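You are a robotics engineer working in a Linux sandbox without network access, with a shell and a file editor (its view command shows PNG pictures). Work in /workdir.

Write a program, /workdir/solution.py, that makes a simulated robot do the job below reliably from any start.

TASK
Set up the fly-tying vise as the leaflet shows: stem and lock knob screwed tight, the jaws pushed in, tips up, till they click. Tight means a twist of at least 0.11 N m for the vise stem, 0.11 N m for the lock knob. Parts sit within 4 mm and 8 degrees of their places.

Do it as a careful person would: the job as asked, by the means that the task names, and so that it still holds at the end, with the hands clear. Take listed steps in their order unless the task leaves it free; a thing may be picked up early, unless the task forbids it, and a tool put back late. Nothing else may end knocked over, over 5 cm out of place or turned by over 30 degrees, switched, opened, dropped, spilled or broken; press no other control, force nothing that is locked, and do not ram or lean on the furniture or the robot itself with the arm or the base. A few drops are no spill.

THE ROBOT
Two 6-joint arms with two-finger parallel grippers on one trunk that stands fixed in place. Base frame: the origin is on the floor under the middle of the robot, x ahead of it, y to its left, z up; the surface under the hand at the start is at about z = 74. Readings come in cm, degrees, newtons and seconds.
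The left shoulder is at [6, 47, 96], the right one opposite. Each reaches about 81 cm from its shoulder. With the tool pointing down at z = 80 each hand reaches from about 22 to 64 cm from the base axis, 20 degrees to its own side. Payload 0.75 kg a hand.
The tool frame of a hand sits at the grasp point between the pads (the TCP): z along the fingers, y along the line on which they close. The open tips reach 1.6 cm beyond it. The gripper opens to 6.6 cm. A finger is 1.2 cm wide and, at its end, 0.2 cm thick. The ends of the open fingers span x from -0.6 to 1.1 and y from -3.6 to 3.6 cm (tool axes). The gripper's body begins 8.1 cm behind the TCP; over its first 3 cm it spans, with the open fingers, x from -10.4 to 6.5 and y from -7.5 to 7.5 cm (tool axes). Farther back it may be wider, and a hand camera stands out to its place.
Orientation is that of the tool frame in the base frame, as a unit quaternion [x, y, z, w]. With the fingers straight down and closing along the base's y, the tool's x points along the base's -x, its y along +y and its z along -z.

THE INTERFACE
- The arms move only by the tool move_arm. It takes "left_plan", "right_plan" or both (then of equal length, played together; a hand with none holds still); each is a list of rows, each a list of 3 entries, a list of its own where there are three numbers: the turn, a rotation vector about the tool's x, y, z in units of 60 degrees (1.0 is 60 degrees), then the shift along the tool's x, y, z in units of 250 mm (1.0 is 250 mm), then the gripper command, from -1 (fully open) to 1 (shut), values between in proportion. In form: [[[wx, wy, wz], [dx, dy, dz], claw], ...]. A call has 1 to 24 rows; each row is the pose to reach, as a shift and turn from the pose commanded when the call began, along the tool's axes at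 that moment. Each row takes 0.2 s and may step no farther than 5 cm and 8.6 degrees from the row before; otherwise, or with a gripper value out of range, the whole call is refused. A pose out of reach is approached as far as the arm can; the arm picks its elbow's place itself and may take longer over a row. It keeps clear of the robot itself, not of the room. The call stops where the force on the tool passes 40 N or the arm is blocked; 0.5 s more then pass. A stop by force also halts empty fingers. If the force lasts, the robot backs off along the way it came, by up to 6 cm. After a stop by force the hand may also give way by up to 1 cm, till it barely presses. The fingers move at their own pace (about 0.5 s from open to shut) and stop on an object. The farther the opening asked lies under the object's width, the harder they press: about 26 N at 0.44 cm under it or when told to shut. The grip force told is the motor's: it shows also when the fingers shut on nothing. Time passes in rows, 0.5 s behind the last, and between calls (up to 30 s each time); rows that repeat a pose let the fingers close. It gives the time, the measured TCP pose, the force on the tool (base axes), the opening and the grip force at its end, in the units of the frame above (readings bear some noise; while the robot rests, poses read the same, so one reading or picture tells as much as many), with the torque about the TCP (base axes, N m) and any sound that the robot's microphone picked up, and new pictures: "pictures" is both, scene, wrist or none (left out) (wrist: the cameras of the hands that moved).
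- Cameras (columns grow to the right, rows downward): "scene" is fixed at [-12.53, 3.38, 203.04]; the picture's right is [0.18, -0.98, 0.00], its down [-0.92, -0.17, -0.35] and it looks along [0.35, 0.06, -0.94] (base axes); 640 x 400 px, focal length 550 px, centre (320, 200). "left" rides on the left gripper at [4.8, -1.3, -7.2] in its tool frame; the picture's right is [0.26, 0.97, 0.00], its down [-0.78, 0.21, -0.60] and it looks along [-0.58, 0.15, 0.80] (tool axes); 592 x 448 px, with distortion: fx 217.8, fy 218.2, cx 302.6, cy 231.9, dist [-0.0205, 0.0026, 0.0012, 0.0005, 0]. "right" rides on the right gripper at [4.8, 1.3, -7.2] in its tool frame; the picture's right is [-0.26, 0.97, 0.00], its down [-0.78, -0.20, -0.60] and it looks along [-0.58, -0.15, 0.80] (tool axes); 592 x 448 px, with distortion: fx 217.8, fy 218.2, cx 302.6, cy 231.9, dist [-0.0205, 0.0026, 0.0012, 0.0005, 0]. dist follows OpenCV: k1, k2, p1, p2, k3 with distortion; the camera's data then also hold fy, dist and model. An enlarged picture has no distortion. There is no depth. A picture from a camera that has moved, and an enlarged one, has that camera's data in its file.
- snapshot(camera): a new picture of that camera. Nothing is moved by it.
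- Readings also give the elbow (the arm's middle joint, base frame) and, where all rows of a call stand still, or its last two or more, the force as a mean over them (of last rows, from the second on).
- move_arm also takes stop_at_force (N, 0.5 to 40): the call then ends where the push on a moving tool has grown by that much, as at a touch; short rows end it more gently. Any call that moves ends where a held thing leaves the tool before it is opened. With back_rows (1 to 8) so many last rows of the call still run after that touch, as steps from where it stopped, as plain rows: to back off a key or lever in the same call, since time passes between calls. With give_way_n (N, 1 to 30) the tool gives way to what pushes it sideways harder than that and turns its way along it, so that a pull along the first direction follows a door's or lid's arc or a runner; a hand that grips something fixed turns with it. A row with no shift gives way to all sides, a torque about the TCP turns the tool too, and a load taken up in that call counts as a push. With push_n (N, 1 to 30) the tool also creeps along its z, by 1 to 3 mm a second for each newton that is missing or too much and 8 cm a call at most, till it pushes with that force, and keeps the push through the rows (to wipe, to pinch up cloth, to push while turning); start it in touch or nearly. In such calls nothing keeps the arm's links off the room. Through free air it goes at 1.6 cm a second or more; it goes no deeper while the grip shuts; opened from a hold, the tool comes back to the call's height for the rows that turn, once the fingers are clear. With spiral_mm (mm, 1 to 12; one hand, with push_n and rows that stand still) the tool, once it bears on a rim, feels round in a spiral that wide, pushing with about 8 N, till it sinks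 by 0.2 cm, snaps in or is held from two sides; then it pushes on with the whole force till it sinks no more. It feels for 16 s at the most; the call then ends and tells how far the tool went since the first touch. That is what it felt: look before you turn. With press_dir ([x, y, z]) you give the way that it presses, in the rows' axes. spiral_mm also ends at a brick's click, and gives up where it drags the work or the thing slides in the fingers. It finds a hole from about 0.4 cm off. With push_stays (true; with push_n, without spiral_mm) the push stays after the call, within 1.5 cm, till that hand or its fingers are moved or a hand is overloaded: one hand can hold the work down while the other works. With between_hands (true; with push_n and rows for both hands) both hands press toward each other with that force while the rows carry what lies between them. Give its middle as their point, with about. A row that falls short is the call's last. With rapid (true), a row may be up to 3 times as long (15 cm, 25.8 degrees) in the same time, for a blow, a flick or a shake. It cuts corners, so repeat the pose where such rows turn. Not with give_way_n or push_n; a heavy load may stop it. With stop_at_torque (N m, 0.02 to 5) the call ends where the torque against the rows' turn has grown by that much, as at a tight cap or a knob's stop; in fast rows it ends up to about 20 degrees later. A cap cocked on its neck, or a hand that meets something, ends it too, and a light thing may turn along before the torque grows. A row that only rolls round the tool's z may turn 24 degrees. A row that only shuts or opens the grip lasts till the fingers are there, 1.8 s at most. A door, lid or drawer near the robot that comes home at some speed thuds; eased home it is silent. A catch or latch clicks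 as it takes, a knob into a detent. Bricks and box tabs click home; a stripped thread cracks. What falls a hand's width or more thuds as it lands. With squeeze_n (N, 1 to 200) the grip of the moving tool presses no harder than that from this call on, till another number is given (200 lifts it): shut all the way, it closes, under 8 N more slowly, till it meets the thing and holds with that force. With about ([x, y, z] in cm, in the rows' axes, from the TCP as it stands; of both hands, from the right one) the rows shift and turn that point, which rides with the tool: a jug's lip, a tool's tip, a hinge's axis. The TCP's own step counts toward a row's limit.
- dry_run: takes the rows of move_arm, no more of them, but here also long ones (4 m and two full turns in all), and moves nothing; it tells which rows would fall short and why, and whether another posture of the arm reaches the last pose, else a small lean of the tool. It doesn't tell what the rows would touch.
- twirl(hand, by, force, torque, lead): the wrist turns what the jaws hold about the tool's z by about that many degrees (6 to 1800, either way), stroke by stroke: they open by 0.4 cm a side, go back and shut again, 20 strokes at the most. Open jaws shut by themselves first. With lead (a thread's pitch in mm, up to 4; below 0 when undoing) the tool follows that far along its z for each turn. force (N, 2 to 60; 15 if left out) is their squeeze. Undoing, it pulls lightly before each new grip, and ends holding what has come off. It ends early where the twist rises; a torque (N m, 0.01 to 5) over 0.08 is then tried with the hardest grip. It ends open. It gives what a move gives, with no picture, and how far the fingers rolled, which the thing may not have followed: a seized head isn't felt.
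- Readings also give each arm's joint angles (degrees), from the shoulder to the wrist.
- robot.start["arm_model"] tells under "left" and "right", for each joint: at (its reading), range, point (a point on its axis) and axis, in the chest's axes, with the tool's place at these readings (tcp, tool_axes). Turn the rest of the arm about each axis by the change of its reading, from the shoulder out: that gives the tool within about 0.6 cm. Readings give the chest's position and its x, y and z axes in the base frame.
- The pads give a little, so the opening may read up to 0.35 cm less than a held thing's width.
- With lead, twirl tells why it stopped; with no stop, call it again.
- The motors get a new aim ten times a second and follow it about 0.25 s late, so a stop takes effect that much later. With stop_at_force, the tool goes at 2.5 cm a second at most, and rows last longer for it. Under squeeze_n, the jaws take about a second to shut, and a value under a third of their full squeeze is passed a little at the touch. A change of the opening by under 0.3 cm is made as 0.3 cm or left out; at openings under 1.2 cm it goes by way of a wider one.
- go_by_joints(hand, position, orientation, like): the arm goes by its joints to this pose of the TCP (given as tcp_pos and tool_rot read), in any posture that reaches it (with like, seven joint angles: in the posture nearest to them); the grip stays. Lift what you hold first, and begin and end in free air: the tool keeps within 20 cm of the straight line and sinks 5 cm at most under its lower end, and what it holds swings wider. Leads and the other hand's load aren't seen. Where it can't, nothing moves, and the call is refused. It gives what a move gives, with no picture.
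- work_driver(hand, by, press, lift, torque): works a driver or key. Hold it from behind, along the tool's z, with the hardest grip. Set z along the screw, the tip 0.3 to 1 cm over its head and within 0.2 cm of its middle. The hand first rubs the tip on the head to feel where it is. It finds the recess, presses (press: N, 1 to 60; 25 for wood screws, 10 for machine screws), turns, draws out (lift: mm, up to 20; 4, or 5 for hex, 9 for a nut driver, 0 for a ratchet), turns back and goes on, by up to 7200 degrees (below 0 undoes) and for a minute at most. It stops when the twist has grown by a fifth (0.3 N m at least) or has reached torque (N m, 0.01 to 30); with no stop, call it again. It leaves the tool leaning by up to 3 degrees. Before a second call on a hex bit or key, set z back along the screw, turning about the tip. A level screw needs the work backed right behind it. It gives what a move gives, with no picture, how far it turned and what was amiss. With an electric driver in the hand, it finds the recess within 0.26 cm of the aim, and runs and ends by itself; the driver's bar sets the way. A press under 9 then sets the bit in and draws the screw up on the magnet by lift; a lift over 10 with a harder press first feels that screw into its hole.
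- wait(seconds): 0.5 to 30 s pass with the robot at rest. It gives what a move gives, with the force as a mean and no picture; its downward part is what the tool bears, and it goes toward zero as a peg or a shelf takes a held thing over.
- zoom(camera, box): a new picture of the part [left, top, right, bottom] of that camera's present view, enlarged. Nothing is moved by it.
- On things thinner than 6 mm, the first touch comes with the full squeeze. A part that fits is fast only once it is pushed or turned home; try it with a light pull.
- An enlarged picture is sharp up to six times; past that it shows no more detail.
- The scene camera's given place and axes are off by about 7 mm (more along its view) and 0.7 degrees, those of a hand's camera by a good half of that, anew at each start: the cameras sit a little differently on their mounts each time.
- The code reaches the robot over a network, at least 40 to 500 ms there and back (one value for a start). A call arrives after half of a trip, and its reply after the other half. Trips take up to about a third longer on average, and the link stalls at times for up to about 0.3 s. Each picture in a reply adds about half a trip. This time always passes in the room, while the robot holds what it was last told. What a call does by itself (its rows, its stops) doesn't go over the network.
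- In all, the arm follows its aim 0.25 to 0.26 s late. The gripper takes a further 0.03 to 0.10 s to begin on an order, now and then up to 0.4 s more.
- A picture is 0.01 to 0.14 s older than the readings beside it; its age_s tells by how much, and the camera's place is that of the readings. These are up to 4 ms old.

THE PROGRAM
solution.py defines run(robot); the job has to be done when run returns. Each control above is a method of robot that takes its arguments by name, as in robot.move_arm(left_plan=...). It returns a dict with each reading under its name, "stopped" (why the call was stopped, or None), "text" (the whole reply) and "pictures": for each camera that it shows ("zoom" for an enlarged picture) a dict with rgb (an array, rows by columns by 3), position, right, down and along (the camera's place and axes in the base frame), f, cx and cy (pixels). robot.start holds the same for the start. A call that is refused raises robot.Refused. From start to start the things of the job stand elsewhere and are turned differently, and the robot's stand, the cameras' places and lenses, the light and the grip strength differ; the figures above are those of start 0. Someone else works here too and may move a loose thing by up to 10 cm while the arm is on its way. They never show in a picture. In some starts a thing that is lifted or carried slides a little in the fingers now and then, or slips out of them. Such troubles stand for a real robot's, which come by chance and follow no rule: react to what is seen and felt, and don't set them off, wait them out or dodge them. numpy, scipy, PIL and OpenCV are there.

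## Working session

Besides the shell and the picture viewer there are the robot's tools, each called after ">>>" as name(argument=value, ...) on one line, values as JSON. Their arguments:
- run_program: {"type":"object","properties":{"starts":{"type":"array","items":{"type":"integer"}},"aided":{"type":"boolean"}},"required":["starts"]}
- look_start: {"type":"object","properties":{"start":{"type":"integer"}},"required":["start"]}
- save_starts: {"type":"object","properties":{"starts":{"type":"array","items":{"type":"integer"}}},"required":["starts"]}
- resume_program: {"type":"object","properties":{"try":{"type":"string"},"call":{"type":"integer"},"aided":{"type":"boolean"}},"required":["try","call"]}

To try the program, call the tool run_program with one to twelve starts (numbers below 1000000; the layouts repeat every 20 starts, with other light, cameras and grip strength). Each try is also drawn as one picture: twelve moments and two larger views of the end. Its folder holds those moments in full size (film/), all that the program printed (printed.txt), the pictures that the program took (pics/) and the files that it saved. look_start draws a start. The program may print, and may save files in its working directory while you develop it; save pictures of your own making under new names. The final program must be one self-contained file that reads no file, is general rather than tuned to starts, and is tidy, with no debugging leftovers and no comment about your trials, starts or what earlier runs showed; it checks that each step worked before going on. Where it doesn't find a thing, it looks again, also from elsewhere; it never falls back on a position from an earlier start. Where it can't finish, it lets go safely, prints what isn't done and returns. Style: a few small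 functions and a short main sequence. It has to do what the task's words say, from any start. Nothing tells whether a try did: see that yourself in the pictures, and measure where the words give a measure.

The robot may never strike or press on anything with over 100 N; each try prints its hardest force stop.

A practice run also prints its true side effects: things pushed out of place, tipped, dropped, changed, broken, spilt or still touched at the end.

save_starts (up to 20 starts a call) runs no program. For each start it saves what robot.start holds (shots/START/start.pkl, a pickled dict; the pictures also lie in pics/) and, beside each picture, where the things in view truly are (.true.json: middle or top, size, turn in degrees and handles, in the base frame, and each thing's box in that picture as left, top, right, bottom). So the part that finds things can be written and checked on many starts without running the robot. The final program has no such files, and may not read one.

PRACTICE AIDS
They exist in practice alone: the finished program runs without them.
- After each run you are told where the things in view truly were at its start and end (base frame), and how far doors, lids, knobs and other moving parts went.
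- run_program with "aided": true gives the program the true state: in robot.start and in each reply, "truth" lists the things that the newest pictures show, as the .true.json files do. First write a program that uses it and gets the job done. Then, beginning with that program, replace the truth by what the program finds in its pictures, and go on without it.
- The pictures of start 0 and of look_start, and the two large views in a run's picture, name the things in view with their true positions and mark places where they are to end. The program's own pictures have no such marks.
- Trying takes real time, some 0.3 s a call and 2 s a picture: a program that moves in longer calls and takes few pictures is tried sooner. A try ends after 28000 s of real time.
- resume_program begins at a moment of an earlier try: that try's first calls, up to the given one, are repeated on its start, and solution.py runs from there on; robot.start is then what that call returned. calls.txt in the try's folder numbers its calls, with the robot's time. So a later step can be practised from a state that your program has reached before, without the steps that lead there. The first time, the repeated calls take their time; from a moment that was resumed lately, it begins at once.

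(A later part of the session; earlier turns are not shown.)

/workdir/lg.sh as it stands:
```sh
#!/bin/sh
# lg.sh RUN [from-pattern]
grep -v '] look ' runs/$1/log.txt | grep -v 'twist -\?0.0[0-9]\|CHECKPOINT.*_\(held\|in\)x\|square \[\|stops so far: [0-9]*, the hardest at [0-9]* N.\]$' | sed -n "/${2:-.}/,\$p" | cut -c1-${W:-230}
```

```bash
cd /workdir; W=250 ./lg.sh 033_start11 | grep -v 'CHECKPOINT\|discover \(leaf\|stem b\|jaws b\)' | tail -n +9
```

```text
[32 56s] pulled [-0.59  0.58  0.  ] [-0.49  0.8   0.  ]  TRUE ped (42.1 6.8 75.4; 40.0)
[35 64s] plan stem right 1.34 [0.   0.15 6.63] tilt 42
[42 77s] grip stem 1.09 [4.74 0.18 4.78]
[56 98s] peck stem [ 0.   -0.02 -0.   -0.12 -0.24  0.48] sunk 0.50 trim [0. 0. 0.] [0.6, -0.1, 4.8]  TRUE ped (42.1 6.8 75.4; 40.0) stem [ 0.09  0.01 11.1 ] yaw 1 tilt 0
[74 130s] straddle [ 0.07 -0.07  0.03  0.06  0.13  0.08] [ 0.    0.   -0.03 -0.05 -0.11  6.46]  TRUE ped (42.1 6.8 75.4; 40.0) stem [ 0.09  0.01 11.1 ] yaw 1 tilt 0
[118 192s] turn 1449 twist 0.20 idle 0.06 lag -1.2 gap 0.76 z 93.02
[119 192s] hand yaw -5.7
[125 203s] tight stem False True [-0.01  0.    1.76 -0.16 -0.03 -2.9 ]  TRUE ped (42.1 6.8 75.4; 40.0) stem [ 0.09  0.01 10.6 ] yaw -2 tilt 0 head [16.55 13.09  1.9 ] yaw -139 tilt 90 dish [-17.49 -19.7    1.8 ] yaw 33 tilt 0 cradle [-12.87 -23.83   
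[125 203s] plan dish left 2.07 [0.92 0.   1.72] tilt -42
[133 217s] grip dish 2.08 [-0.43 -0.06  1.65]
[146 240s] peck dish [ 0.03 -0.11 13.54 -2.1  -0.33 -0.16] sunk 1.26 trim [0. 0. 0.] [-1.8, 3.2, 0.0]  TRUE ped (42.1 6.8 75.4; 40.0) dish [ 3.81 -0.23 19.2 ] yaw -180 tilt 2
[147 243s] guide dish [ 0.09  0.12 13.01  0.16 -0.18 -0.4 ] [ 1.9 -2.7 -0.2]
[148 245s] guide dish [ 0.04 -0.06 11.92 -0.57 -0.03 -0.03] [-2.8  2.3 -1.6]
[149 247s] guide dish [ 0.04  0.03 10.98 -0.14 -0.15 -0.11] [-0.2 -0.2 -0.1]
[150 252s] guide dish [-0.05 -0.03  3.84 -0.5  -0.12  0.11] [-1.7  1.   0.8]
[155 256s] laid dish [-0.03  0.01  0.07 -0.05  2.39 -0.76]  TRUE ped (42.1 6.8 75.4; 40.0) dish [ 3.86 -0.01  5.5 ] yaw -180 tilt 2
[155 256s] plan sleeve right 1.31 [0.   0.15 4.13] tilt 42
[165 274s] grip sleeve 1.66 [2.84 0.01 2.81]
[177 290s] peck sleeve [-0.21 -0.32 11.72 -1.18  0.75  0.11] sunk 1.08 trim [0. 0. 0.] [-0.9, -1.4, -1.0]  TRUE ped (42.1 6.8 75.4; 40.0) sleeve [ 0.25 -0.12 21.5 ] yaw 17 tilt 1
[178 293s] guide sleeve [ 0.09 -0.07 10.6  -0.49  0.    0.01] [ 1.   1.7 -2. ]
[179 295s] guide sleeve [ 0.06  0.07  9.89  0.07  0.14 -0.07] [ 0.7 -0.1 -0.3]
[180 297s] guide sleeve [ 0.03  0.08  9.17  0.3  -0.07  0.16] [2.5 2.4 0.8]
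[181 302s] guide sleeve [-0.06 -0.02  1.62 -0.55  0.5  -0.1 ] [-2.7 -3.3 -1. ]
[182 304s] guide sleeve [-0.04  0.02  0.01 -0.17  0.5  -0.18] [-5.5 -8.1  7.1]
[185 306s] lay sleeve [-0.01  0.   -0.1  -0.24  0.01  0.49] [-7.1, -9.3, 7.0]  TRUE ped (42.1 6.8 75.4; 40.0) sleeve [ 0.03 -0.06  9.9 ] yaw 16 tilt 0
[189 310s] laid sleeve [ 0.   -0.01 -0.1   0.6  -0.2   0.11]  TRUE ped (42.1 6.8 75.4; 40.0) sleeve [0.09 0.01 9.9 ] yaw 16 tilt 0
[189 310s] plan cradle left 1.10 [ 0.19 -0.33  1.84] tilt -12
[198 327s] grip cradle 2.1 [-0.03 -0.02  1.88]
[210 344s] peck cradle [ 0.26 -0.13  4.91  0.17  0.63  0.42] sunk 1.39 trim [0. 0. 0.] [-1.4, 1.4, -0.5]  TRUE ped (42.1 6.8 75.4; 40.0) cradle [ 3.87 -4.98 20.7 ] yaw 130 tilt 0
[211 347s] guide cradle [ 0.07  0.05  4.2  -0.01 -0.06  0.16] [-3.2  2.2 -1.2]
[212 349s] guide cradle [ 0.05 -0.03  3.17  0.09 -0.08  0.01] [-0.8  0.6  1. ]
[213 351s] guide cradle [ 0.03 -0.    2.25 -0.02  0.    0.04] [-1.4  0.4  0. ]
[214 354s] guide cradle [ 0.01  0.04 -0.18  0.05 -0.03  0.11] [-0.5  0.5  6.2]
[217 355s] lay cradle [-0.05  0.12 -0.14  0.78  0.06 -0.28] [-1.0, 0.0, 5.3]  TRUE ped (42.1 6.8 75.4; 40.0) cradle [ 3.91 -4.62 15.6 ] yaw 130 tilt 0
[221 360s] laid cradle [-0.02  0.06 -0.08 -0.34  2.68 -0.78]  TRUE ped (42.1 6.8 75.4; 40.0) cradle [ 3.98 -4.69 15.3 ] yaw 130 tilt 2
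[221 360s] plan head left 2.14 [ 0.92 -0.    2.09] tilt 42
[230 380s] grip head 2.34 [ 0.94 -0.14  2.2 ]
[233 384s]    ! move_arm stopped in row 5 (left hand): the held thing left the tool; the commanded pose is now the measured one ['stopped in row 5 (left hand): the held thing left the tool; the commanded pose is now the measured one']
[233 384s] TROUBLE the left arm was stopped: stopped in row 5 (left hand): the held thing left the tool; the commanded pose is now the measured one
[242 397s] discover jaws [-0.04, -0.01, 0.07, -0.06, -0.11, -0.06] ('table', array([49.84, 26.94, 76.7 ,  0.28, -0.22, 71.92])) {'jaws': ([51.2, 31.7, 77.2], 57.0, 90)}
[242 397s] discover head [-0.24, -0.24, 0.37, 0.08, -0.15, 0.17, 0.06, -0.07] ('table', array([ 40.21, -13.97,  74.93,  -3.67,  -7.95,  78.55])) {'head': ([41.4, -14.5, 76.4], 166.0, 91)}
[242 397s] plan head right 3.29 [1.11 0.   1.94] tilt -34
[250 411s] grip head 2.35 [-0.33  0.04  2.41]
[263 430s] peck head [ 0.22  0.15  1.96  0.7  -1.17 -0.06] sunk 1.04 trim [0. 0. 0.] [3.0, 3.9, 1.0]  TRUE ped (42.1 6.8 75.4; 40.0) head [-0.22 -1.29 19.3 ] yaw -126 tilt 90
[264 434s] guide head [-0.01  0.02  0.45  0.55 -0.36  0.23] [ 2.9  5.4 -1. ]
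[265 436s] guide head [-0.04 -0.02  0.03 -0.04  0.35  0.12] [3.2 5.3 3. ]
[268 436s] lay head [ 0.08 -0.03  0.07  0.11  0.22 -0.21] [2.2, 4.5, 1.9]  TRUE ped (42.1 6.8 75.4; 40.0) head [-0.36 -1.3  17.4 ] yaw -8 tilt 91
[272 442s] laid head [-0.03 -0.1  -0.02 -1.55  0.67 -0.28]  TRUE ped (42.1 6.8 75.4; 40.0) head [-0.36 -1.3  17.4 ] yaw -16 tilt 91
[272 442s] plan knob right 1.62 [ 0.16 -0.6   1.99] tilt 42
[280 460s] grip knob 2.25 [0.72 0.06 1.89]
[294 480s] peck knob [-0.07  0.06  0.09  1.21 -0.36  0.09] sunk 0.21 trim [0. 0. 0.] [1.0, 1.3, 6.5]  TRUE ped (42.1 6.8 75.4; 40.0) knob [ 0.09  0.01 19.9 ] yaw 133 tilt 0
[296 484s]    ! move_arm None ["right hand out of reach, approached as far as the arm can: row 1 (row 1: the arm can't take that pose from this posture; short by 0.0 cm and 3.0 degrees)"]
[309 506s] straddle [-0.04  0.   -0.02  0.01  0.15 -0.04] [-0.06  0.14  0.13  0.17 -0.3  -0.42]  TRUE ped (42.1 6.8 75.4; 40.0) knob [ 0.09  0.01 19.9 ] yaw 133 tilt 0
[372 596s] turn 2190 twist 0.28 idle 0.05 lag -1.1 gap 2.23 z 94.88
[373 597s] hand yaw -28.9
[379 605s] tight knob False True [  0.01   0.02  18.53  -0.01   0.01 -29.9 ]  TRUE ped (42.1 6.8 75.4; 40.0) knob [ 0.09  0.01 19.3 ] yaw 108 tilt 0 head [-0.36 -1.3  17.4 ] yaw -28 tilt 90 dish [3.78 0.05 5.6 ] yaw -180 tilt 0 cradle [ 4.11 -4.53 15
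[379 605s] plan jaws left 1.22 [3.7  0.   1.15] tilt 0
[387 618s] grip jaws 1.53 [-3.62 -0.1   0.94]
[401 640s] peck jaws [ 2.12 -0.07 -0.24 -0.2   0.15 -0.36] sunk -0.12 trim [0. 0. 0.] [-2.4, -4.2, -2.9]  TRUE ped (42.1 6.8 75.4; 40.0) jaws [ 8.21 -0.27 17.7 ] yaw 99 tilt 90
[404 643s] peck jaws [ 2.07  0.04  0.24 -0.36 -0.29  0.02] sunk -0.07 trim [0. 0. 0.] [-5.4, -4.9, -3.0]  TRUE ped (42.1 6.8 75.4; 40.0) jaws [ 7.93 -0.3  18.1 ] yaw 128 tilt 89
[412 654s] peck jaws [ 2.03 -0.1  -0.28 -0.24 -0.11 -0.48] sunk -0.03 trim [ 0.   -0.02 -0.08] [-1.4, -4.7, -3.2]  TRUE ped (42.1 6.8 75.4; 40.0) jaws [ 8.22 -0.41 17.7 ] yaw 108 tilt 90
[415 658s] peck jaws [ 0.54 -0.03 -0.13  0.79 -1.92  0.98] sunk 1.46 trim [ 0.   -0.02 -0.08] [-3.5, -0.9, -7.1]  TRUE ped (42.1 6.8 75.4; 40.0) jaws [ 6.78 -0.11 18.2 ] yaw 166 tilt 88
[418 661s] slide [ 0.24  0.02  0.01 -0.25 -0.58  0.31] [-2.7 -0.3 -2.3]  TRUE ped (42.1 6.8 75.4; 40.0) jaws [ 6.36 -0.15 18.  ] yaw 97 tilt 90
[418 661s] steady cradle right 2.23 [-0.13  0.48  1.2 ] tilt 90
[428 675s] press 4 [3.15 2.47 0.  ] [-6.2  1.3 -3.6] | [-3.46 -2.71 -8.  ] [5.8 3.8 7.6] | [ 0.01  0.04 -0.02  0.38  0.2  -0.05] [-0.04 -0.   -0.02 -0.08  0.06  0.06]  TRUE ped (42.1 6.8 75.4; 40.0) jaws [ 6.36 -0.15 18.  ] yaw 94 tilt 90
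[430 678s] press 8 [6.3  4.93 0.01] [-3.9 -9.  -0.7] | [ -6.93  -5.43 -12.01] [ 5.8  5.4 12.8] | [ 0.    0.02 -0.02 -0.01 -0.11 -0.09] [-0.06 -0.02 -0.02 -0.28  0.07  0.18]  TRUE ped (42.1 6.8 75.4; 40.0) jaws [ 6.36 -0.15 18.  ] yaw 95 tilt 90
[432 681s] press 10 [7.87 6.17 0.01] [-7.1 -7.3 -2.3] | [ -8.66  -6.78 -13.01] [ 8.7  6.6 15.2] | [ 0.02  0.03 -0.    0.12  0.01 -0.05] [-0.06 -0.03 -0.03 -0.26 -0.11  0.19]  TRUE ped (42.1 6.8 75.4; 40.0) jaws [ 6.36 -0.15 18.  ] yaw 94 tilt 90
[434 684s] press 12 [9.45 7.4  0.01] [-10.1  -7.9  -3.4] | [-10.39  -8.14 -14.01] [10.7  7.9 18.1] | [ 0.03  0.03 -0.01 -0.04 -0.22 -0.01] [-0.06 -0.03 -0.05 -0.21 -0.11  0.25]  TRUE ped (42.1 6.8 75.4; 40.0) jaws [ 6.36 -0.15 18.  ] yaw 93 tilt 90
[436 686s] press 14 [11.02  8.63  0.01] [-11.6  -8.4  -0.6] | [-12.12  -9.5  -15.01] [13.2  8.  14.4] | [ 0.09  0.07 -0.02  0.18 -0.11 -0.02] [-0.03 -0.19 -1.02 -0.82  0.36  0.15]  TRUE ped (42.1 6.8 75.4; 40.0) jaws [ 6.36 -0.15 18.  ] yaw 90 tilt 9
[438 689s] press 16 [11.96  9.37  0.01] [-10.2 -12.9   1. ] | [-11.52  -9.02 -16.02] [15.5 13.6  9.9] | [ 0.09  0.07 -0.04  0.12 -0.27 -0.07] [-0.01 -0.21 -1.12 -1.5  -0.1   0.02]  TRUE ped (42.1 6.8 75.4; 40.0) jaws [ 6.36 -0.15 18.  ] yaw 89 tilt 9
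[440 692s] press 18 [12.04  9.44  0.02] [-14.   -8.6  -2.9] | [ -9.94  -7.78 -17.02] [12.9 11.5 11. ] | [ 0.1   0.07 -0.02  0.2  -0.2  -0.06] [-0.01 -0.22 -1.14 -1.58  0.03 -0.02]  TRUE ped (42.1 6.8 75.4; 40.0) jaws [ 6.36 -0.15 18.  ] yaw 89 tilt 9
[442 695s] press 20 [11.81  9.25  0.02] [-10.1 -12.1  -0.7] | [ -8.12  -6.36 -18.02] [10.3  7.8 12.3] | [ 0.11  0.08 -0.02  0.23 -0.17 -0.05] [ 0.   -0.22 -1.14 -1.61  0.01 -0.07]  TRUE ped (42.1 6.8 75.4; 40.0) jaws [ 6.36 -0.15 18.  ] yaw 89 tilt 9
[444 698s] press 22 [11.69  9.16  0.02] [ -9.4 -13.8  -1.1] | [ -6.11  -4.79 -19.02] [ 8.9  8.2 13.5] | [ 0.11  0.09 -0.03  0.17 -0.24 -0.06] [ 0.01 -0.21 -1.15 -1.68 -0.03 -0.12]  TRUE ped (42.1 6.8 75.4; 40.0) jaws [ 6.28 -0.08 18.  ] yaw 89 tilt 9
[446 700s] press 24 [11.81  9.25  0.02] [-13.   -9.   -4.1] | [ -3.9   -3.05 -20.02] [ 6.5  6.9 15.2] | [ 0.13  0.09 -0.02  0.12 -0.3  -0.05] [ 0.02 -0.21 -1.17 -1.7  -0.4  -0.14]  TRUE ped (42.1 6.8 75.4; 40.0) jaws [ 6.28 -0.08 18.  ] yaw 90 tilt 9
[448 703s] press 26 [11.77  9.22  0.02] [-11.9 -10.8  -3.1] | [ -0.97  -0.76 -21.03] [ 3.5  4.  16.8] | [ 0.15  0.1   0.    0.15 -0.38 -0.06] [ 0.03 -0.22 -1.17 -1.66 -0.22 -0.18]  TRUE ped (42.1 6.8 75.4; 40.0) jaws [ 6.21 -0.16 18.  ] yaw 98 tilt 9
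[449 705s]    ! move_arm None ['heard: snap']
[450 706s] press 28 [11.57  9.07  0.02] [-14.4  -6.1  -4.7] | [-12.73  -9.97 -22.03] [14.4 11.1 15.2] | [ 0.17  0.12 -0.    0.25 -0.33 -0.03] [-0.01 -0.3  -1.41 -1.62 -0.41 -0.17]  TRUE ped (42.1 6.8 75.4; 40.0) jaws [ 6.21 -0.16 18.  ] yaw 94 tilt 9
[452 709s] press 24 [11.81  9.25  0.02] [-10.6 -12.1   3.5] | [ -3.9   -3.05 -20.02] [ 7.4  6.5 13.2] | [ 0.21  0.11 -0.    0.42 -0.3   0.01] [ 0.02 -0.31 -1.46 -1.84 -0.27 -0.28]  TRUE ped (42.1 6.8 75.4; 40.0) jaws [ 6.21 -0.16 18.  ] yaw 95 tilt 9
[454 712s] press 20 [11.81  9.25  0.02] [ -9.5 -13.5  -5.7] | [ -8.12  -6.36 -18.02] [11.6  7.6 10.8] | [ 0.16  0.14 -0.04  0.1  -0.54 -0.08] [ 0.01 -0.33 -1.46 -1.76 -0.07 -0.35]  TRUE ped (42.1 6.8 75.4; 40.0) jaws [ 6.21 -0.16 18.  ] yaw 93 tilt 9
[456 715s] press 16 [11.96  9.37  0.01] [-14.   -8.5  -3.6] | [-11.52  -9.02 -16.02] [13.4 10.5  9.7] | [ 0.15  0.14 -0.03  0.18 -0.48 -0.08] [-0.01 -0.32 -1.44 -1.79 -0.23 -0.28]  TRUE ped (42.1 6.8 75.4; 40.0) jaws [ 6.21 -0.16 18.  ] yaw 93 tilt 9
[458 718s] press 12 [9.45 7.4  0.01] [-12.7  -4.   -2.2] | [-10.39  -8.14 -14.01] [11.8 10.   6.3] | [ 0.16  0.12 -0.04  0.23 -0.46  0.13] [-0.01 -0.34 -1.43 -1.9  -0.06 -0.11]  TRUE ped (42.1 6.8 75.4; 40.0) jaws [ 6.21 -0.16 18.  ] yaw 93 tilt 90
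[460 720s] press 8 [6.3  4.93 0.01] [-8.5 -2.7 -1.4] | [ -6.93  -5.43 -12.01] [6.9 6.7 3.6] | [ 0.17  0.13 -0.05  0.26 -0.44  0.05] [ 0.01 -0.35 -1.43 -2.    0.07 -0.06]  TRUE ped (42.1 6.8 75.4; 40.0) jaws [ 6.21 -0.16 18.  ] yaw 93 tilt 90
[462 723s] press 4 [3.15 2.47 0.  ] [-4.7  1.2 -3.4] | [-3.46 -2.71 -8.  ] [ 6.   5.  -0.1] | [ 0.17  0.14 -0.06  0.3  -0.37  0.08] [ 0.01 -0.34 -1.42 -1.99  0.02 -0.03]  TRUE ped (42.1 6.8 75.4; 40.0) jaws [ 6.21 -0.16 18.  ] yaw 93 tilt 90
[464 726s] press 0 [0. 0. 0.] [-1.5  3.9 -4.4] | [0. 0. 0.] [ 1.8  0.1 -3.6] | [ 0.17  0.15 -0.07  0.36 -0.08  0.22] [ 0.07 -0.25 -0.48 -0.53  0.13  0.03]  TRUE ped (42.1 6.8 75.4; 40.0) jaws [ 6.21 -0.16 18.  ] yaw 94 tilt 90
[472 739s] review dish [-0.01  0.02  0.03 -0.03  1.03  3.2 ]  TRUE ped (42.1 6.8 75.4; 40.0) dish [3.77 0.19 5.6 ] yaw -177 tilt 0
[472 739s] plan dish left 1.19 [-0.46 -0.46  1.65] tilt 58
[482 759s] grip dish 2.1 [0.94 0.07 1.42]
[483 761s] guide dish [ 0.04  0.01  0.01  0.37 -0.51 -0.42] [-5.2  6.2  5.4]
[486 765s] lay dish [ 0.63  1.29  0.09  1.6  -3.39  6.1 ] [-7.5, 4.7, 6.8]  TRUE ped (42.1 6.8 75.4; 40.0) dish [3.61 1.24 5.7 ] yaw -161 tilt 2
[487 769s] guide dish [ 0.87  0.94  0.03  1.11 -0.37 -0.09] [ 1.8 -6.1  0.8]
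[489 769s] lay dish [ 0.12  0.96  0.13  1.31 -0.51  0.78] [1.8, -6.1, 0.8]  TRUE ped (42.1 6.8 75.4; 40.0) dish [3.72 0.76 5.6 ] yaw -167 tilt 2
[490 773s] guide dish [ 0.16  0.81  0.18  1.18 -0.42  0.77] [ 8.1 -8.8  0.3]
[492 773s] lay dish [-0.09  0.8   0.12  0.16  1.96  2.78] [8.1, -8.8, 0.3]  TRUE ped (42.1 6.8 75.4; 41.0) dish [3.67 0.69 5.6 ] yaw -168 tilt 2
[493 777s] guide dish [ 0.15  0.82  0.15  1.23 -0.21  0.21] [-1.3 -0.6  2.2]
[495 777s] lay dish [-0.08  0.85  0.02  1.16 -0.28  0.46] [-1.3, -0.6, 2.2]  TRUE ped (42.1 6.9 75.4; 41.0) dish [3.74 0.62 5.7 ] yaw -171 tilt 1
[499 782s] laid dish [-0.1   0.54  0.1  -0.22 -0.03  6.78]  TRUE ped (42.1 6.9 75.4; 41.0) dish [3.74 0.62 5.6 ] yaw -171 tilt 0
[499 782s] plan dish left 1.17 [-0.4  -0.4   1.73] tilt 50
[506 795s]    ! move_arm stopped in row 3 (left hand): the force on the tool passed its limit at 47 N (the readings are from after the stop); the commanded pose is now the measured one ['stopped in row 3 (left hand): the force on the tool passed its 
[506 795s] TROUBLE the left arm was stopped: stopped in row 3 (left hand): the force on the tool passed its limit at 47 N (the readings are from after the stop); the commanded pose is now the measured one
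[518 813s] discover dish [-0.08, -0.19, 0.23, 0.34, 0.53, -0.03, 0.15, -0.02] ('table', array([ 44.97,   9.37,  79.61, -79.83, 160.49,  -0.34])) {'dish': ([42.8, 6.5, 79.6], 52.0, 0)}
[518 813s] plan dish left 12.03 [-0.87  0.23  0.25] tilt -120
[526 843s] grip dish 2.11 [-0.74 -0.02  0.45]
[528 844s] TROUBLE there is no place to lay the dish down
[544 864s] discover dish [0.59, -0.05, 0.45, -0.32, -0.11, -0.16, 0.29, -0.13] ('pedestal', array([  44.73,   10.03,   78.85,    1.23,   -0.13, -126.67])) {'dish': ([42.4, 7.0, 79.6], 53.0, 0)}
[544 864s] plan dish left 1.11 [-0.75 -0.43  1.31] tilt -58
[552 882s] grip dish 2.08 [-0.87 -0.01  1.4 ]
[553 884s] guide dish [ 0.02  0.04  0.07  0.14 -0.03  0.1 ] [-4.2  2.   4.3]
[556 887s] lay dish [ 0.01 -0.01 -0.   -0.33 -0.39 -0.42] [-3.6, 1.0, 3.6]  TRUE ped (41.8 7.2 75.4; 43.0) dish [ 3.72 -0.01  5.6 ] yaw -180 tilt 0
[560 892s] laid dish [ 0.04  0.01 -0.03 -0.01  0.15 -0.15]  TRUE ped (41.8 7.2 75.4; 43.0) dish [ 3.72 -0.01  5.6 ] yaw -180 tilt 0
[587 927s] discover cradle [0.46, -0.48, -0.17, -0.2, -0.25, -0.24, -0.19, -0.23] ('pedestal', array([ 44.71,   9.74,  87.2 ,  -2.43,   0.37, 141.55])) {'cradle': ([39.9, 13.8, 89.3], -39.0, 2)}
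[587 927s] plan cradle left 1.16 [0.1  0.17 1.9 ] tilt 0
[593 944s] TROUBLE the cradle is not where it was
[604 960s] discover cradle [0.43, -0.26, -0.09, -0.09, 0.0, 0.22, -0.13, -0.21] ('pedestal', array([ 44.68,   9.74,  87.33,  -2.39,   0.9 , 140.5 ])) {'cradle': ([39.9, 13.8, 89.3], -39.0, 2)}
[604 960s] plan cradle left 1.37 [0.1  0.17 1.9 ] tilt 0
[610 976s] TROUBLE the cradle is not where it was
[621 992s] discover cradle [0.41, -0.27, -0.15, -0.1, -0.03, 0.0, -0.14, -0.17] ('pedestal', array([ 44.67,   9.74,  87.35,  -2.62,   0.13, 140.6 ])) {'cradle': ([39.9, 13.8, 89.3], -39.0, 2)}
[621 992s] plan cradle left 1.17 [0.1  0.17 1.9 ] tilt 0
[628 1010s] TROUBLE the cradle is not where it was
[639 1026s] discover cradle [0.47, -0.11, -0.15, -0.05, -0.1, -0.21, -0.17, 0.0] ('pedestal', array([ 44.66,   9.73,  87.33,  -2.49,   0.22, 140.48])) {'cradle': ([39.9, 13.8, 89.3], -39.0, 2)}
[639 1026s] plan cradle left 1.18 [0.1  0.17 1.9 ] tilt 0
[643 1039s] TROUBLE the cradle is not where it was
[654 1056s] discover cradle [0.43, -0.14, -0.13, -0.1, -0.2, -0.15, -0.02, -0.18] ('pedestal', array([ 44.66,   9.72,  87.36,  -2.58,  -0.16, 140.91])) {'cradle': ([39.9, 13.8, 89.3], -39.0, 2)}
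[654 1056s] plan cradle left 1.15 [0.1  0.17 1.9 ] tilt 0
[658 1069s] TROUBLE the cradle is not where it was
[669 1086s] discover cradle [0.4, -0.1, -0.14, -0.13, -0.07, -0.16, -0.15, 0.0] ('pedestal', array([ 44.65,   9.72,  87.32,  -2.42,   0.71, 141.02])) {'cradle': ([39.9, 13.8, 89.3], -39.0, 2)}
[669 1086s] plan cradle left 1.61 [-0.05 -0.19  1.5 ] tilt 0
[678 1103s]    ! move_arm stopped in row 1 (left hand): the force on the tool passed its limit at 42 N (the readings are from after the stop); the commanded pose is now the measured one ['stopped in row 1 (left hand): the force on the tool passed its
[678 1103s] TROUBLE the left arm was stopped: stopped in row 1 (left hand): the force on the tool passed its limit at 42 N (the readings are from after the stop); the commanded pose is now the measured one
[683 1110s] END  TRUE ped (41.8 7.2 75.4; 43.0) stem [-0.03 -0.07 10.6 ] yaw 0 tilt 0 dish [ 3.72 -0.01  5.6 ] yaw -179 tilt 0 sleeve [0.04 0.   9.9 ] yaw 13 tilt 0 cradle [ 0.89 -6.12 15.3 ] yaw 98 tilt 2 head [-0.34 -1.43 17.4 ] yaw -12 tilt 90 kno
```

```bash
cd /workdir && W=230 ./lg.sh 033_start15 | grep -v 'CHECKPOINT\|discover \(leaf\|stem b\|jaws b\)' | tail -n +9
```

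```text
[20 38s] plan stem right 1.17 [-0.04  0.16  6.61] tilt 34
[30 52s] grip stem 1.12 [ 3.61 -0.09  5.41]
[43 69s] peck stem [ 0.1  -0.14  0.45 -1.08  0.07  0.18] sunk 0.05 trim [0. 0. 0.] [-0.9, -2.0, 8.3]  TRUE ped (41.3 9.4 75.4; -31.0) stem [-0.08 -0.   11.6 ] yaw 85 tilt 2
[46 72s] peck stem [ 0.1  -0.23  0.49 -2.75 -0.57  0.25] sunk 0.01 trim [0. 0. 0.] [1.4, 2.8, 6.3]  TRUE ped (41.3 9.4 75.4; -31.0) stem [ 0.02 -0.17 11.6 ] yaw 85 tilt 3
[53 81s] peck stem [-0.01 -0.04  0.02 -0.37 -0.02  0.48] sunk 0.48 trim [-0.03  0.08  0.  ] [1.3, 1.5, 1.9]  TRUE ped (41.3 9.4 75.4; -31.0) stem [ 0.    0.05 11.1 ] yaw 85 tilt 0
[70 110s] straddle [-0.1  -0.02  0.03  0.17  0.17  0.06] [ 0.02  0.01 -0.01  0.09 -0.24  1.3 ]  TRUE ped (41.3 9.4 75.4; -31.0) stem [ 0.    0.05 11.1 ] yaw 85 tilt 0
[112 167s] turn 1434 twist 0.15 idle 0.03 lag -0.7 gap 0.73 z 93.04
[113 168s] turn 1438 twist 0.19 idle 0.03 lag -1.1 gap 0.74 z 93.04
[114 169s] turn 1442 twist 0.24 idle 0.03 lag -0.9 gap 0.74 z 93.04
[115 170s] hand yaw -3.2
[121 179s] tight stem False True [-0.    0.    1.75  0.03 -0.04 -0.6 ]  TRUE ped (41.3 9.4 75.4; -31.0) stem [ 0.    0.05 10.6 ] yaw 88 tilt 0 head [-1.76 19.87  1.9 ] yaw -68 tilt 90 dish [ 19.55 -18.89   1.8 ] yaw 114 tilt 0 cra
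[121 179s] TROUBLE there is no way to take the dish
[132 194s] discover dish [-0.19, -0.25, 0.75, 0.75, 0.18, 0.2, 0.18, 0.16] ('table', array([ 36.89,  30.1 ,  76.79, 132.73, 118.36,   1.42])) {'dish': ([37.7, 33.6, 75.8], -97.0, 0)}
[132 194s] TROUBLE there is no way to take the dish
[142 209s] discover dish [-0.05, -0.24, 0.88, 0.94, 0.25, 0.36, 0.37] ('table', array([37.01, 30.05, 74.66, -0.76, -2.44, 83.3 ])) {'dish': ([37.7, 33.6, 75.8], -97.0, 0)}
[142 209s] plan dish left 2.14 [0.89 0.24 1.72] tilt -42
[152 229s] grip dish 2.04 [-0.49  0.05  1.79]
[165 252s] peck dish [-0.01 -0.21 13.61  0.28 -0.87  0.39] sunk 1.19 trim [0. 0. 0.] [0.6, -0.6, 1.6]  TRUE ped (41.3 9.4 75.4; -31.0) dish [ 3.83 -0.1  19.2 ] yaw -180 tilt 1
[166 255s] guide dish [ 0.02 -0.04 12.36  0.2  -0.27 -0.06] [-0.6 -1.7  0. ]
[167 257s] guide dish [ 0.04  0.02 11.06  0.03 -0.2  -0.18] [0.5 0.4 1. ]
[168 262s] guide dish [ 0.09  0.09  3.8   0.11  0.1  -0.05] [ 0.8 -1.8  0.7]
[169 264s] guide dish [-0.01  0.1   3.83  0.06  0.1   0.17] [-2.7  0.9 -2.5]
[174 267s] laid dish [-0.01  0.    0.04 -0.37  1.94  0.46]  TRUE ped (41.3 9.4 75.4; -31.0) dish [3.73 0.07 5.5 ] yaw -180 tilt 2
[174 267s] plan sleeve right 1.04 [0.   0.17 4.11] tilt 34
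[183 283s] grip sleeve 1.68 [2.56 0.22 3.21]
[196 300s] peck sleeve [-0.19 -0.36 11.91  2.75  0.03 -0.04] sunk 0.89 trim [0. 0. 0.] [2.5, 3.8, -0.2]  TRUE ped (41.3 9.4 75.4; -31.0) sleeve [ 0.06  0.55 21.8 ] yaw 71 tilt 4
[197 302s] guide sleeve [-0.09 -0.28 11.54  0.36  0.   -0.03] [-1.8 -4.6 -1.8]
[198 304s] guide sleeve [ 0.03 -0.1  11.12  0.64 -0.16 -0.17] [ 2.1  1.7 -1. ]
[199 306s] guide sleeve [-0.1  -0.23 10.65  0.43  0.07  0.12] [-0.7 -2.6 -3. ]
[200 308s] guide sleeve [-0.08 -0.18 10.17  0.42 -0.03 -0.04] [-2.4 -2.4 -2.2]
[201 310s] guide sleeve [-0.07 -0.05 10.03  0.67 -0.05 -0.06] [-0.6 -0.2 -0.1]
[205 315s] wiggle sleeve [-0.09 -0.46  8.68 -1.    0.22 -0.1 ] [ 3.6  3.9 -1.4]  TRUE ped (41.3 9.4 75.5; -31.0) sleeve [ 0.06  0.55 18.5 ] yaw 72 tilt 3
[206 320s] guide sleeve [-0.15 -0.04  2.33  0.43  0.22 -0.12] [0.8 0.4 1. ]
[207 323s] guide sleeve [-0.12 -0.02  0.03  0.38  0.08  0.  ] [2.6 1.8 4.5]
[210 324s] lay sleeve [-0.03 -0.08 -0.04 -1.11 -0.18  0.15] [1.0, 0.9, 4.6]  TRUE ped (41.3 9.4 75.4; -31.0) sleeve [0.   0.05 9.9 ] yaw 74 tilt 0
[214 328s] laid sleeve [-0.02 -0.05 -0.01 -0.4  -0.42  0.08]  TRUE ped (41.3 9.4 75.4; -31.0) sleeve [0.   0.05 9.9 ] yaw 73 tilt 0
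[214 328s] plan cradle left 1.26 [ 0.33 -0.19  1.84] tilt -12
[222 344s] grip cradle 2.1 [ 0.08 -0.24  1.67]
[235 360s] peck cradle [ 0.15 -0.02  5.66  0.17 -0.93 -0.25] sunk 0.64 trim [0. 0. 0.] [-0.7, 1.2, 0.1]  TRUE ped (41.3 9.4 75.4; -31.0) cradle [ 3.83 -4.77 21.4 ] yaw 128 tilt 1
[236 363s] guide cradle [ 0.05 -0.07  4.57 -0.03  0.03 -0.27] [ 2.8 -1.7 -0.5]
[237 364s] guide cradle [ 0.07  0.08  3.33  0.26 -0.07 -0.14] [-0.5  0.2  0. ]
[238 367s] guide cradle [ 0.05  0.06  2.09  0.07 -0.08  0.1 ] [-1.2  1.1 -0.8]
[239 369s] guide cradle [ 0.    0.02 -0.1   0.05  0.35 -0.08] [-3.1  3.7  6.2]
[242 370s] lay cradle [-0.11  0.03 -0.03 -0.63  1.1  -0.26] [-3.1, 4.8, 6.8]  TRUE ped (41.3 9.4 75.4; -31.0) cradle [ 3.78 -4.68 15.5 ] yaw 129 tilt 1
[246 374s] laid cradle [-0.06  0.05 -0.09 -1.26  2.41 -0.76]  TRUE ped (41.3 9.4 75.4; -31.0) cradle [ 3.78 -4.68 15.3 ] yaw 129 tilt 2
[246 374s] plan head left 1.73 [ 0.59 -0.    2.23] tilt 24
[255 391s] grip head 2.34 [ 0.52 -0.03  2.34]
[267 406s] peck head [ 0.17 -0.09  2.08 -0.38 -0.91 -0.32] sunk 0.92 trim [0. 0. 0.] [1.6, -1.0, 1.3]  TRUE ped (41.3 9.4 75.4; -31.0) head [-0.2  -1.36 19.5 ] yaw 160 tilt 89
[268 409s] guide head [ 0.01  0.02  0.94 -0.27 -0.26 -0.54] [1.3 0.3 0.4]
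[269 411s] guide head [-0.03 -0.02  0.04 -0.24 -0.1  -0.61] [ 0.  -0.1  2.5]
[270 413s] guide head [-0.09 -0.01  0.03 -0.3   0.39 -0.63] [-1.6  2.1  8.7]
[273 414s] lay head [-0.01  0.06  0.05 -0.46  0.48 -0.11] [-2.2, 1.1, 9.1]  TRUE ped (41.3 9.4 75.4; -31.0) head [-0.39 -1.24 17.4 ] yaw 11 tilt 91
[277 418s] laid head [-0.    0.03  0.1   0.02  1.07  0.18]  TRUE ped (41.3 9.4 75.4; -31.0) head [-0.39 -1.24 17.4 ] yaw -18 tilt 91
[277 418s] plan knob right 1.63 [-1.    0.58  1.2 ] tilt 90
[286 436s] grip knob 2.23 [ 1.19 -0.03  1.05]
[299 457s] peck knob [-0.14 -0.14  0.31 -0.17 -0.8  -0.2 ] sunk -0.01 trim [0. 0. 0.] [-0.6, 0.2, 8.6]  TRUE ped (41.3 9.4 75.4; -31.0) knob [-0.17 -0.05 20.2 ] yaw 43 tilt 2
[302 461s] peck knob [-0.2  -0.09  0.27  0.38 -0.92  0.5 ] sunk 0.03 trim [0. 0. 0.] [1.8, 1.5, 11.7]  TRUE ped (41.3 9.4 75.4; -31.0) knob [-0.17 -0.05 20.1 ] yaw 43 tilt 2
[309 470s] peck knob [-0.11  0.1  -0.01 -0.06  0.45 -0.47] sunk 0.31 trim [0.07 0.03 0.  ] [-4.1, -6.7, 5.5]  TRUE ped (41.3 9.4 75.4; -31.0) knob [ 0.    0.05 19.9 ] yaw 43 tilt 0
[329 502s] straddle [ 0.04 -0.09  0.21 -0.14 -0.22  0.02] [-0.04 -0.    0.08 -0.75 -0.63 -0.21]  TRUE ped (41.3 9.4 75.4; -31.0) knob [ 0.    0.05 19.9 ] yaw 43 tilt 0
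[391 588s]    ! move_arm stopped in row 2 (left hand): the held thing left the tool; the commanded pose is now the measured one ['stopped in row 2 (left hand): the held thing left the tool; the commanded pose is now the measured o
[391 588s] TROUBLE the left arm was stopped: stopped in row 2 (left hand): the held thing left the tool; the commanded pose is now the measured one
[402 600s] discover knob [0.21] ('pedestal', array([ 44.35,   7.52,  92.56,  -2.68,   0.86, 147.22])) {'knob': ([44.7, 7.3, 93.3], -106.0, 0)}
[415 621s] straddle [-0.26  0.23 -0.57  0.7   0.7   0.01] [-0.03  0.01 -0.51 -1.22  0.18 -0.09]  TRUE ped (41.3 9.4 75.4; -31.0) knob [ 0.    0.05 19.3 ] yaw 105 tilt 0
[425 630s] turn 120 twist 0.11 idle 0.02 lag -0.9 gap 2.23 z 94.54
[426 631s] turn 128 twist 0.11 idle 0.02 lag -0.7 gap 2.23 z 94.56
[427 632s] turn 136 twist 0.12 idle 0.02 lag -1.0 gap 2.23 z 94.57
[428 632s] turn 144 twist 0.21 idle 0.02 lag -1.0 gap 2.24 z 94.58
[429 633s] turn 152 twist 0.26 idle 0.02 lag -1.1 gap 2.24 z 94.58
[430 634s] hand yaw 29.8
[437 645s] tight knob True True [-0.01  0.   18.42 -0.01  0.03 30.52]  TRUE ped (41.3 9.4 75.4; -32.0) knob [ 0.   -0.02 19.3 ] yaw -41 tilt 0 head [-0.51 -1.28 17.4 ] yaw -16 tilt 90 dish [ 3.75 -0.16  5.6 ] yaw 177 tilt 0 cradle
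[437 645s] plan jaws left 1.06 [ 3.94 -0.    1.17] tilt 12
[445 657s] grip jaws 1.53 [-3.69  0.12  1.76]
[457 673s] peck jaws [ 2.15  0.05 -0.23  0.55  0.57 -0.15] sunk -0.15 trim [0. 0. 0.] [-8.0, 7.3, 1.9]  TRUE ped (41.3 9.4 75.5; -32.0) jaws [ 7.97 -0.7  17.8 ] yaw 103 tilt 90
[460 676s] peck jaws [ 2.08  0.04 -0.3   0.08  1.85 -0.12] sunk -0.08 trim [0. 0. 0.] [-9.1, 7.2, -0.6]  TRUE ped (41.3 9.3 75.7; -32.0) jaws [ 7.44 -0.8  18.  ] yaw 118 tilt 89
[467 685s] peck jaws [ 2.   -0.21 -0.2  -0.29 -1.29  0.24] sunk 0.00 trim [ 0.   -0.01  0.1 ] [-8.6, 7.4, -0.2]  TRUE ped (41.3 9.4 75.4; -32.0) jaws [ 8.03 -0.78 18.  ] yaw 172 tilt 89
[470 688s] peck jaws [ 2.09 -0.19 -0.15 -0.4   0.12 -0.09] sunk -0.09 trim [ 0.   -0.01  0.1 ] [-3.7, 2.2, -2.6]  TRUE ped (41.3 9.3 75.5; -32.0) jaws [ 7.91 -0.98 18.  ] yaw 178 tilt 89
[476 694s] peck jaws [ 1.5  -0.02 -0.06 -1.78 -0.98  0.17] sunk 0.50 trim [0.   0.05 0.16] [-1.4, 1.5, -4.0]  TRUE ped (41.3 9.4 75.4; -32.0) jaws [ 7.7  -0.64 18.  ] yaw 98 tilt 90
[479 698s] slide [ 0.74 -0.01 -0.01  0.42  0.77  0.09] [-1.2 -0.1 -2.4]  TRUE ped (41.3 9.4 75.4; -32.0) jaws [ 6.84 -0.58 17.9 ] yaw -25 tilt 91
[482 700s] slide [ 0.2   0.01  0.01 -0.08  0.1   0.06] [-3.9  3.4 -1.5]  TRUE ped (41.3 9.4 75.4; -32.0) jaws [ 6.26 -0.59 18.  ] yaw -7 tilt 90
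[482 700s] steady cradle right 1.12 [-0.79  0.21  1.43] tilt 75
[491 711s] press 4 [ 3.23 -2.36 -0.04] [-5.7  4.9  1.7] | [-3.55  2.6  -7.95] [ -4.  -11.3  14. ] | [ 0.07 -0.04 -0.01  0.21  0.12  0.1 ] [ 0.01  0.1  -0.04  0.11 -0.23  0.25]  TRUE ped (41.3 9.4 75.4; -32.0) jaws [ 6.26 -0.59 18.
[493 714s] press 8 [ 6.46 -4.72 -0.09] [-4.1  3.  -0.6] | [ -7.1    5.19 -11.9 ] [ 8.6 -4.3 10.5] | [ 0.04 -0.06 -0.   -0.14 -0.08 -0.02] [-0.03  0.1  -0.04  0.07 -0.13  0.04]  TRUE ped (41.3 9.4 75.4; -32.0) jaws [ 6.26 -0.59 18.
[495 716s] press 10 [ 8.07 -5.9  -0.11] [-4.2  3.2  0. ] | [ -7.77   5.68 -12.88] [10.1 -2.1 11. ] | [ 0.04 -0.03  0.02 -0.16 -0.1   0.06] [-0.08  0.09 -0.05 -0.08 -0.16 -0.01]  TRUE ped (41.3 9.4 75.4; -32.0) jaws [ 6.26 -0.59 18
[497 719s] press 12 [ 9.69 -7.08 -0.13] [-7.3  3.4 -3. ] | [ -7.46   5.45 -13.85] [ 9.6 -3.4 12.2] | [ 0.05 -0.02  0.03 -0.13 -0.18 -0.29] [-0.1   0.07 -0.06 -0.12 -0.21  0.01]  TRUE ped (41.3 9.4 75.4; -32.0) jaws [ 6.26 -0.59 18
[499 722s] press 14 [11.3  -8.26 -0.15] [-13.    9.8  -5.1] | [ -7.15   5.23 -14.83] [ 8.8 -2.7 12.6] | [ 0.1  -0.02  0.09 -0.22 -0.19 -0.05] [-0.09  0.06 -0.05 -0.2  -0.1  -0.02]  TRUE ped (41.3 9.4 75.4; -32.0) jaws [ 6.26 -0.59
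[501 725s]    ! move_arm None ['heard: snap']
[501 725s] press 16 [12.91 -9.44 -0.18] [-12.6  10.1  -1.5] | [ -6.75   4.93 -15.81] [ 7.5 -5.  14.1] | [ 0.16 -0.09  0.04 -0.29 -0.31  0.16] [-0.06  0.06 -0.07 -0.31 -0.27 -0.  ]  TRUE ped (41.3 9.4 75.4; -32.0) jaws [ 6.12 -0.56
[503 727s] press 12 [ 9.69 -7.08 -0.13] [-6.9  5.3  1.1] | [ -7.46   5.45 -13.85] [ 5.4 -9.1 14.7] | [ 0.18 -0.07  0.04 -0.31 -0.21 -0.03] [-0.06  0.08 -0.07 -0.21 -0.22  0.12]  TRUE ped (41.3 9.4 75.4; -32.0) jaws [ 6.12 -0.56 18
[505 730s] press 8 [ 6.46 -4.72 -0.09] [-3.7  0.3  0.1] | [ -7.1    5.19 -11.9 ] [ 9.  -4.7 11.5] | [ 0.14 -0.08  0.04 -0.3  -0.36 -0.06] [-0.07  0.08 -0.06 -0.15 -0.22  0.19]  TRUE ped (41.3 9.4 75.4; -32.0) jaws [ 6.2  -0.51 18.
[507 733s] press 4 [ 3.23 -2.36 -0.04] [-1.4  0.1 -2.4] | [-3.55  2.6  -7.95] [8.2 2.9 5.4] | [ 0.11 -0.09  0.04 -0.33 -0.37 -0.01] [-0.11  0.03 -0.05 -0.02 -0.19 -0.11]  TRUE ped (41.3 9.4 75.4; -32.0) jaws [ 6.2  -0.51 18.  ] ya
[509 736s] press 0 [0. 0. 0.] [ 0.1 -0.8 -4.9] | [0. 0. 0.] [-0.4  0.7 -0.3] | [ 0.11 -0.07  0.05 -0.17 -0.23  0.02] [-0.05  0.03  0.02  0.13 -0.21 -0.26]  TRUE ped (41.3 9.4 75.4; -32.0) jaws [ 6.2  -0.51 18.  ] yaw 110 tilt 90
[517 745s] review dish [-0.02  0.    0.01 -0.38  0.68 -3.07]  TRUE ped (41.3 9.4 75.4; -32.0) dish [ 3.75 -0.16  5.6 ] yaw 177 tilt 0
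[517 745s] plan dish right 2.43 [-0.4   0.4   1.73] tilt 50
[525 759s] grip dish 2.11 [ 1.04 -0.03  1.41]
[526 761s] guide dish [ 0.05  0.07  0.01 -0.   -0.25 -0.19] [-1.  -1.7  0.7]
[529 765s] lay dish [-0.07 -0.06  0.61  0.02 -0.88 -2.12] [-1.4, -0.7, 1.7]  TRUE ped (41.3 9.4 75.4; -32.0) dish [ 3.54 -1.35  5.7 ] yaw 160 tilt 1
[530 768s] guide dish [ 0.07 -0.19  0.64 -0.71 -0.61 -0.15] [-6.4 -6.7  8.5]
[532 768s] lay dish [ 0.02 -0.34  0.64 -0.12 -0.72 -0.22] [-6.4, -6.7, 8.5]  TRUE ped (41.3 9.4 75.4; -32.0) dish [ 3.58 -1.21  5.7 ] yaw 161 tilt 0
[533 772s] guide dish [ 0.12 -0.45  0.69 -1.1  -1.2  -0.81] [-1.5 -1.7  8.6]
[535 772s] lay dish [ 0.06 -0.39  0.62 -0.73 -0.88 -1.41] [-1.5, -1.7, 8.6]  TRUE ped (41.3 9.4 75.4; -32.0) dish [ 3.58 -1.21  5.7 ] yaw 161 tilt 1
[536 776s] guide dish [ 0.17 -0.48  0.67 -1.07 -0.73 -0.36] [-2.6 -1.8  6. ]
[538 776s] lay dish [-0.09 -0.48  0.68 -0.28 -0.47 -0.95] [-2.6, -1.8, 6.0]  TRUE ped (41.3 9.4 75.4; -32.0) dish [ 3.58 -1.21  5.7 ] yaw 162 tilt 1
[539 779s] guide dish [ 0.   -0.59  0.74 -0.97 -0.77 -0.81] [-0.7  0.9  6.8]
[543 783s] laid dish [  0.16  -0.49   0.28  -0.3   -0.02 -17.2 ]  TRUE ped (41.3 9.3 75.4; -32.0) dish [ 3.58 -1.21  5.6 ] yaw 161 tilt 0
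[543 783s] plan dish right 2.46 [-0.46  0.46  1.65] tilt 58
[551 796s] grip dish 2.1 [ 1.13 -0.05  1.45]
[552 798s] guide dish [ 0.37 -0.25 -0.05 -0.49  0.08  0.45] [-5.2 -4.4  2.6]
[555 802s] lay dish [-0.35  0.19  0.43 -0.2   0.4  -1.04] [-6.2, -5.2, 4.1]  TRUE ped (41.3 9.3 75.4; -32.0) dish [ 3.66 -1.16  5.6 ] yaw 164 tilt 0
[556 806s] guide dish [-0.18 -0.    0.45 -0.68 -0.49  0.64] [-12.9 -18.9  12.9]
[558 806s] lay dish [-0.21 -0.17  0.44 -0.21 -0.26  0.69] [-12.9, -18.9, 12.9]  TRUE ped (41.3 9.3 75.4; -32.0) dish [ 3.61 -1.07  5.6 ] yaw 165 tilt 0
[559 810s] guide dish [-0.1  -0.31  0.5  -1.25 -0.96 -0.05] [-1.4 -5.6 11.4]
[561 810s] lay dish [ 0.   -0.26  0.47 -0.34 -0.53 -1.08] [-1.4, -5.6, 11.4]  TRUE ped (41.3 9.3 75.4; -32.0) dish [ 3.66 -1.16  5.6 ] yaw 164 tilt 0
[562 813s] guide dish [ 0.18 -0.34  0.52 -1.12 -0.53  0.27] [-3.3 -4.5  6.6]
[564 813s] lay dish [-0.13 -0.51  0.54 -0.89 -0.9   0.69] [-3.3, -4.5, 6.6]  TRUE ped (41.3 9.3 75.4; -32.0) dish [ 3.69 -1.02  5.6 ] yaw 165 tilt 1
[565 817s] guide dish [ 0.01 -0.62  0.64 -1.46 -0.21 -0.89] [2.4 6.  2.8]
[569 820s] laid dish [  0.6   -0.56  -0.01  -0.84  -0.51 -14.31]  TRUE ped (41.3 9.3 75.4; -32.0) dish [ 3.61 -1.07  5.6 ] yaw 164 tilt 1
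[569 820s] plan dish right 2.28 [-0.46  0.46  1.65] tilt 58
[577 834s] grip dish 2.07 [ 1.04 -0.05  1.49]
[578 836s] guide dish [ 0.7  -0.27 -0.05 -0.39  0.27  0.72] [-3.2 -1.3  1.7]
[581 840s] lay dish [-0.14 -0.36  0.59  1.35  2.76 -3.47] [-4.0, -1.8, 2.5]  TRUE ped (41.3 9.3 75.4; -32.0) dish [ 3.4  -1.67  5.6 ] yaw 156 tilt 1
[582 844s] guide dish [ 0.17 -0.41  0.63 -1.49 -0.52  0.27] [ -7.3 -10.8  10.5]
[584 844s] lay dish [-0.5  -1.07  0.42  0.44  0.07  2.37] [-7.3, -10.8, 10.5]  TRUE ped (41.3 9.3 75.4; -32.0) dish [ 3.51 -1.48  5.6 ] yaw 158 tilt 1
[585 848s] guide dish [-0.3  -0.68  0.54 -1.44 -0.21 -1.76] [ 7.4 11.3 -0.2]
[589 854s] wiggle dish [-1.02  0.13  0.55 -0.59  0.26 -0.32] [1.7 3.1 6.8]  TRUE ped (41.2 8.8 75.4; -36.0) dish [ 3.58 -1.29  5.7 ] yaw 159 tilt 1
[590 856s] guide dish [-0.98  0.12  0.57 -1.18 -0.43  0.19] [1.4 0.6 6.5]
[594 861s] wiggle dish [-0.9   0.04  0.56 -0.95  0.34  0.06] [-0.6  0.1  8.5]  TRUE ped (41.1 8.7 75.4; -36.0) dish [ 3.44 -1.27  5.7 ] yaw 159 tilt 1
[595 863s] guide dish [-0.9  -0.    0.56 -1.06 -0.16 -0.04] [-1.9 -0.4  8.4]
[599 869s] wiggle dish [-0.95  0.16  0.5  -0.56  0.35 -0.24] [-1.5 -2.3 10.2]  TRUE ped (41.1 8.7 75.4; -36.0) dish [ 3.44 -1.27  5.7 ] yaw 159 tilt 1
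[600 870s] guide dish [-0.93  0.12  0.52 -1.17 -0.61 -0.05] [-0.6 -2.2  7.8]
[604 876s] wiggle dish [-0.48  0.11  0.49 -0.51  0.25 -0.11] [0.5 5.2 6.4]  TRUE ped (41.0 8.3 75.4; -39.0) dish [ 3.6 -1.1  5.7] yaw 163 tilt 1
[604 876s] TROUBLE the dish catches on the stem
[618 897s] discover dish [-0.17, -0.4, -0.05, -0.05, -0.24, -0.23, -0.1, 0.07] ('table', array([  44.19,    5.78,   77.91,  -83.64, -158.34,   -3.03])) {'dish': ([42.0, 8.9, 79.6], -56.0, 0)}
[638 921s] discover dish [-0.08, -0.45, -0.41, -0.42, 0.32, -0.06, -0.41, -0.44] ('table', array([  44.51,    6.61,   79.19,  -70.01, -165.01,    1.24])) {'dish': ([42.0, 8.9, 79.6], -56.0, 0)}
[638 921s] plan dish right 10.54 [-0.55 -0.55  0.51] tilt 135
[642 934s] TROUBLE the dish is not where it was
[652 950s] discover dish [-0.05, -0.06, -0.1, -0.14, -0.25, -0.03, -0.32, -0.42] ('table', array([ 39.71,   4.32,  77.62, 142.81, 109.59,   0.  ])) {'dish': ([42.0, 8.9, 79.6], -56.0, 0)}
[672 974s] discover dish [-0.37, -0.08, 0.34, -0.6, 0.37, -0.85, -0.02, -0.0] ('table', array([ 44.06,   6.02,  79.27,  80.14, 159.47,  -1.71])) {'dish': ([42.0, 8.9, 79.6], -56.0, 0)}
[672 974s] plan dish right 10.46 [-0.67 -0.39  0.51] tilt 135
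[675 986s] TROUBLE the dish is not where it was
[685 1002s] discover dish [-0.1, -0.4, 0.19, 0.07, -0.02, -0.01, -0.11, -0.3] ('table', array([ 43.66,   5.87,  79.51,  83.65, 158.42,  -1.22])) {'dish': ([42.0, 8.9, 79.6], -56.0, 0)}
[685 1002s] plan dish right 10.39 [-0.67 -0.39  0.51] tilt 135
[689 1012s] TROUBLE the dish is not where it was
[699 1028s] discover dish [-0.04, -0.39, -0.01, -0.01, 0.04, -0.03, -0.16, -0.09] ('table', array([ 44.78,   6.4 ,  78.83,  72.79, 164.49,  -3.77])) {'dish': ([42.0, 8.9, 79.6], -56.0, 0)}
[719 1052s] discover dish [-0.05, -0.19, -0.32, -0.34, 0.12, -0.27, 0.42, 0.17] ('table', array([ 44.22,   6.46,  79.25,  75.18, 163.12,  -1.08])) {'dish': ([42.0, 8.9, 79.6], -56.0, 0)}
[719 1052s] plan dish right 10.52 [-0.55 -0.55  0.51] tilt 135
[723 1065s] TROUBLE the dish is not where it was
[733 1080s] discover dish [-0.01, -0.02, -0.07, -0.03, -0.06, 0.1, -0.03, -0.37] ('table', array([ 43.75,   5.82,  77.5 ,   0.06,   0.99, 123.63])) {'dish': ([42.0, 8.9, 79.6], -56.0, 0)}
[754 1105s] discover dish [-0.04, -0.01, -0.2, -0.27, -0.41, -0.3, -0.01, 0.58] ('table', array([ 43.91,   6.08,  79.18,  80.46, 160.17,   0.49])) {'dish': ([42.0, 8.9, 79.6], -56.0, 0)}
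[754 1105s] plan dish right 10.44 [-0.67 -0.39  0.51] tilt 135
[758 1119s] TROUBLE the dish is not where it was
[761 1125s] END  TRUE ped (41.0 8.3 75.4; -39.0) stem [ 0.02 -0.01 10.6 ] yaw 85 tilt 0 dish [ 3.6 -1.1  5.6] yaw 163 tilt 0 sleeve [ 0.02 -0.01  9.9 ] yaw 71 tilt 0 cradle [ 4.09 -4.56 15.6 ] yaw 132 tilt 2 head [-0.47 -1.31 17.4
```

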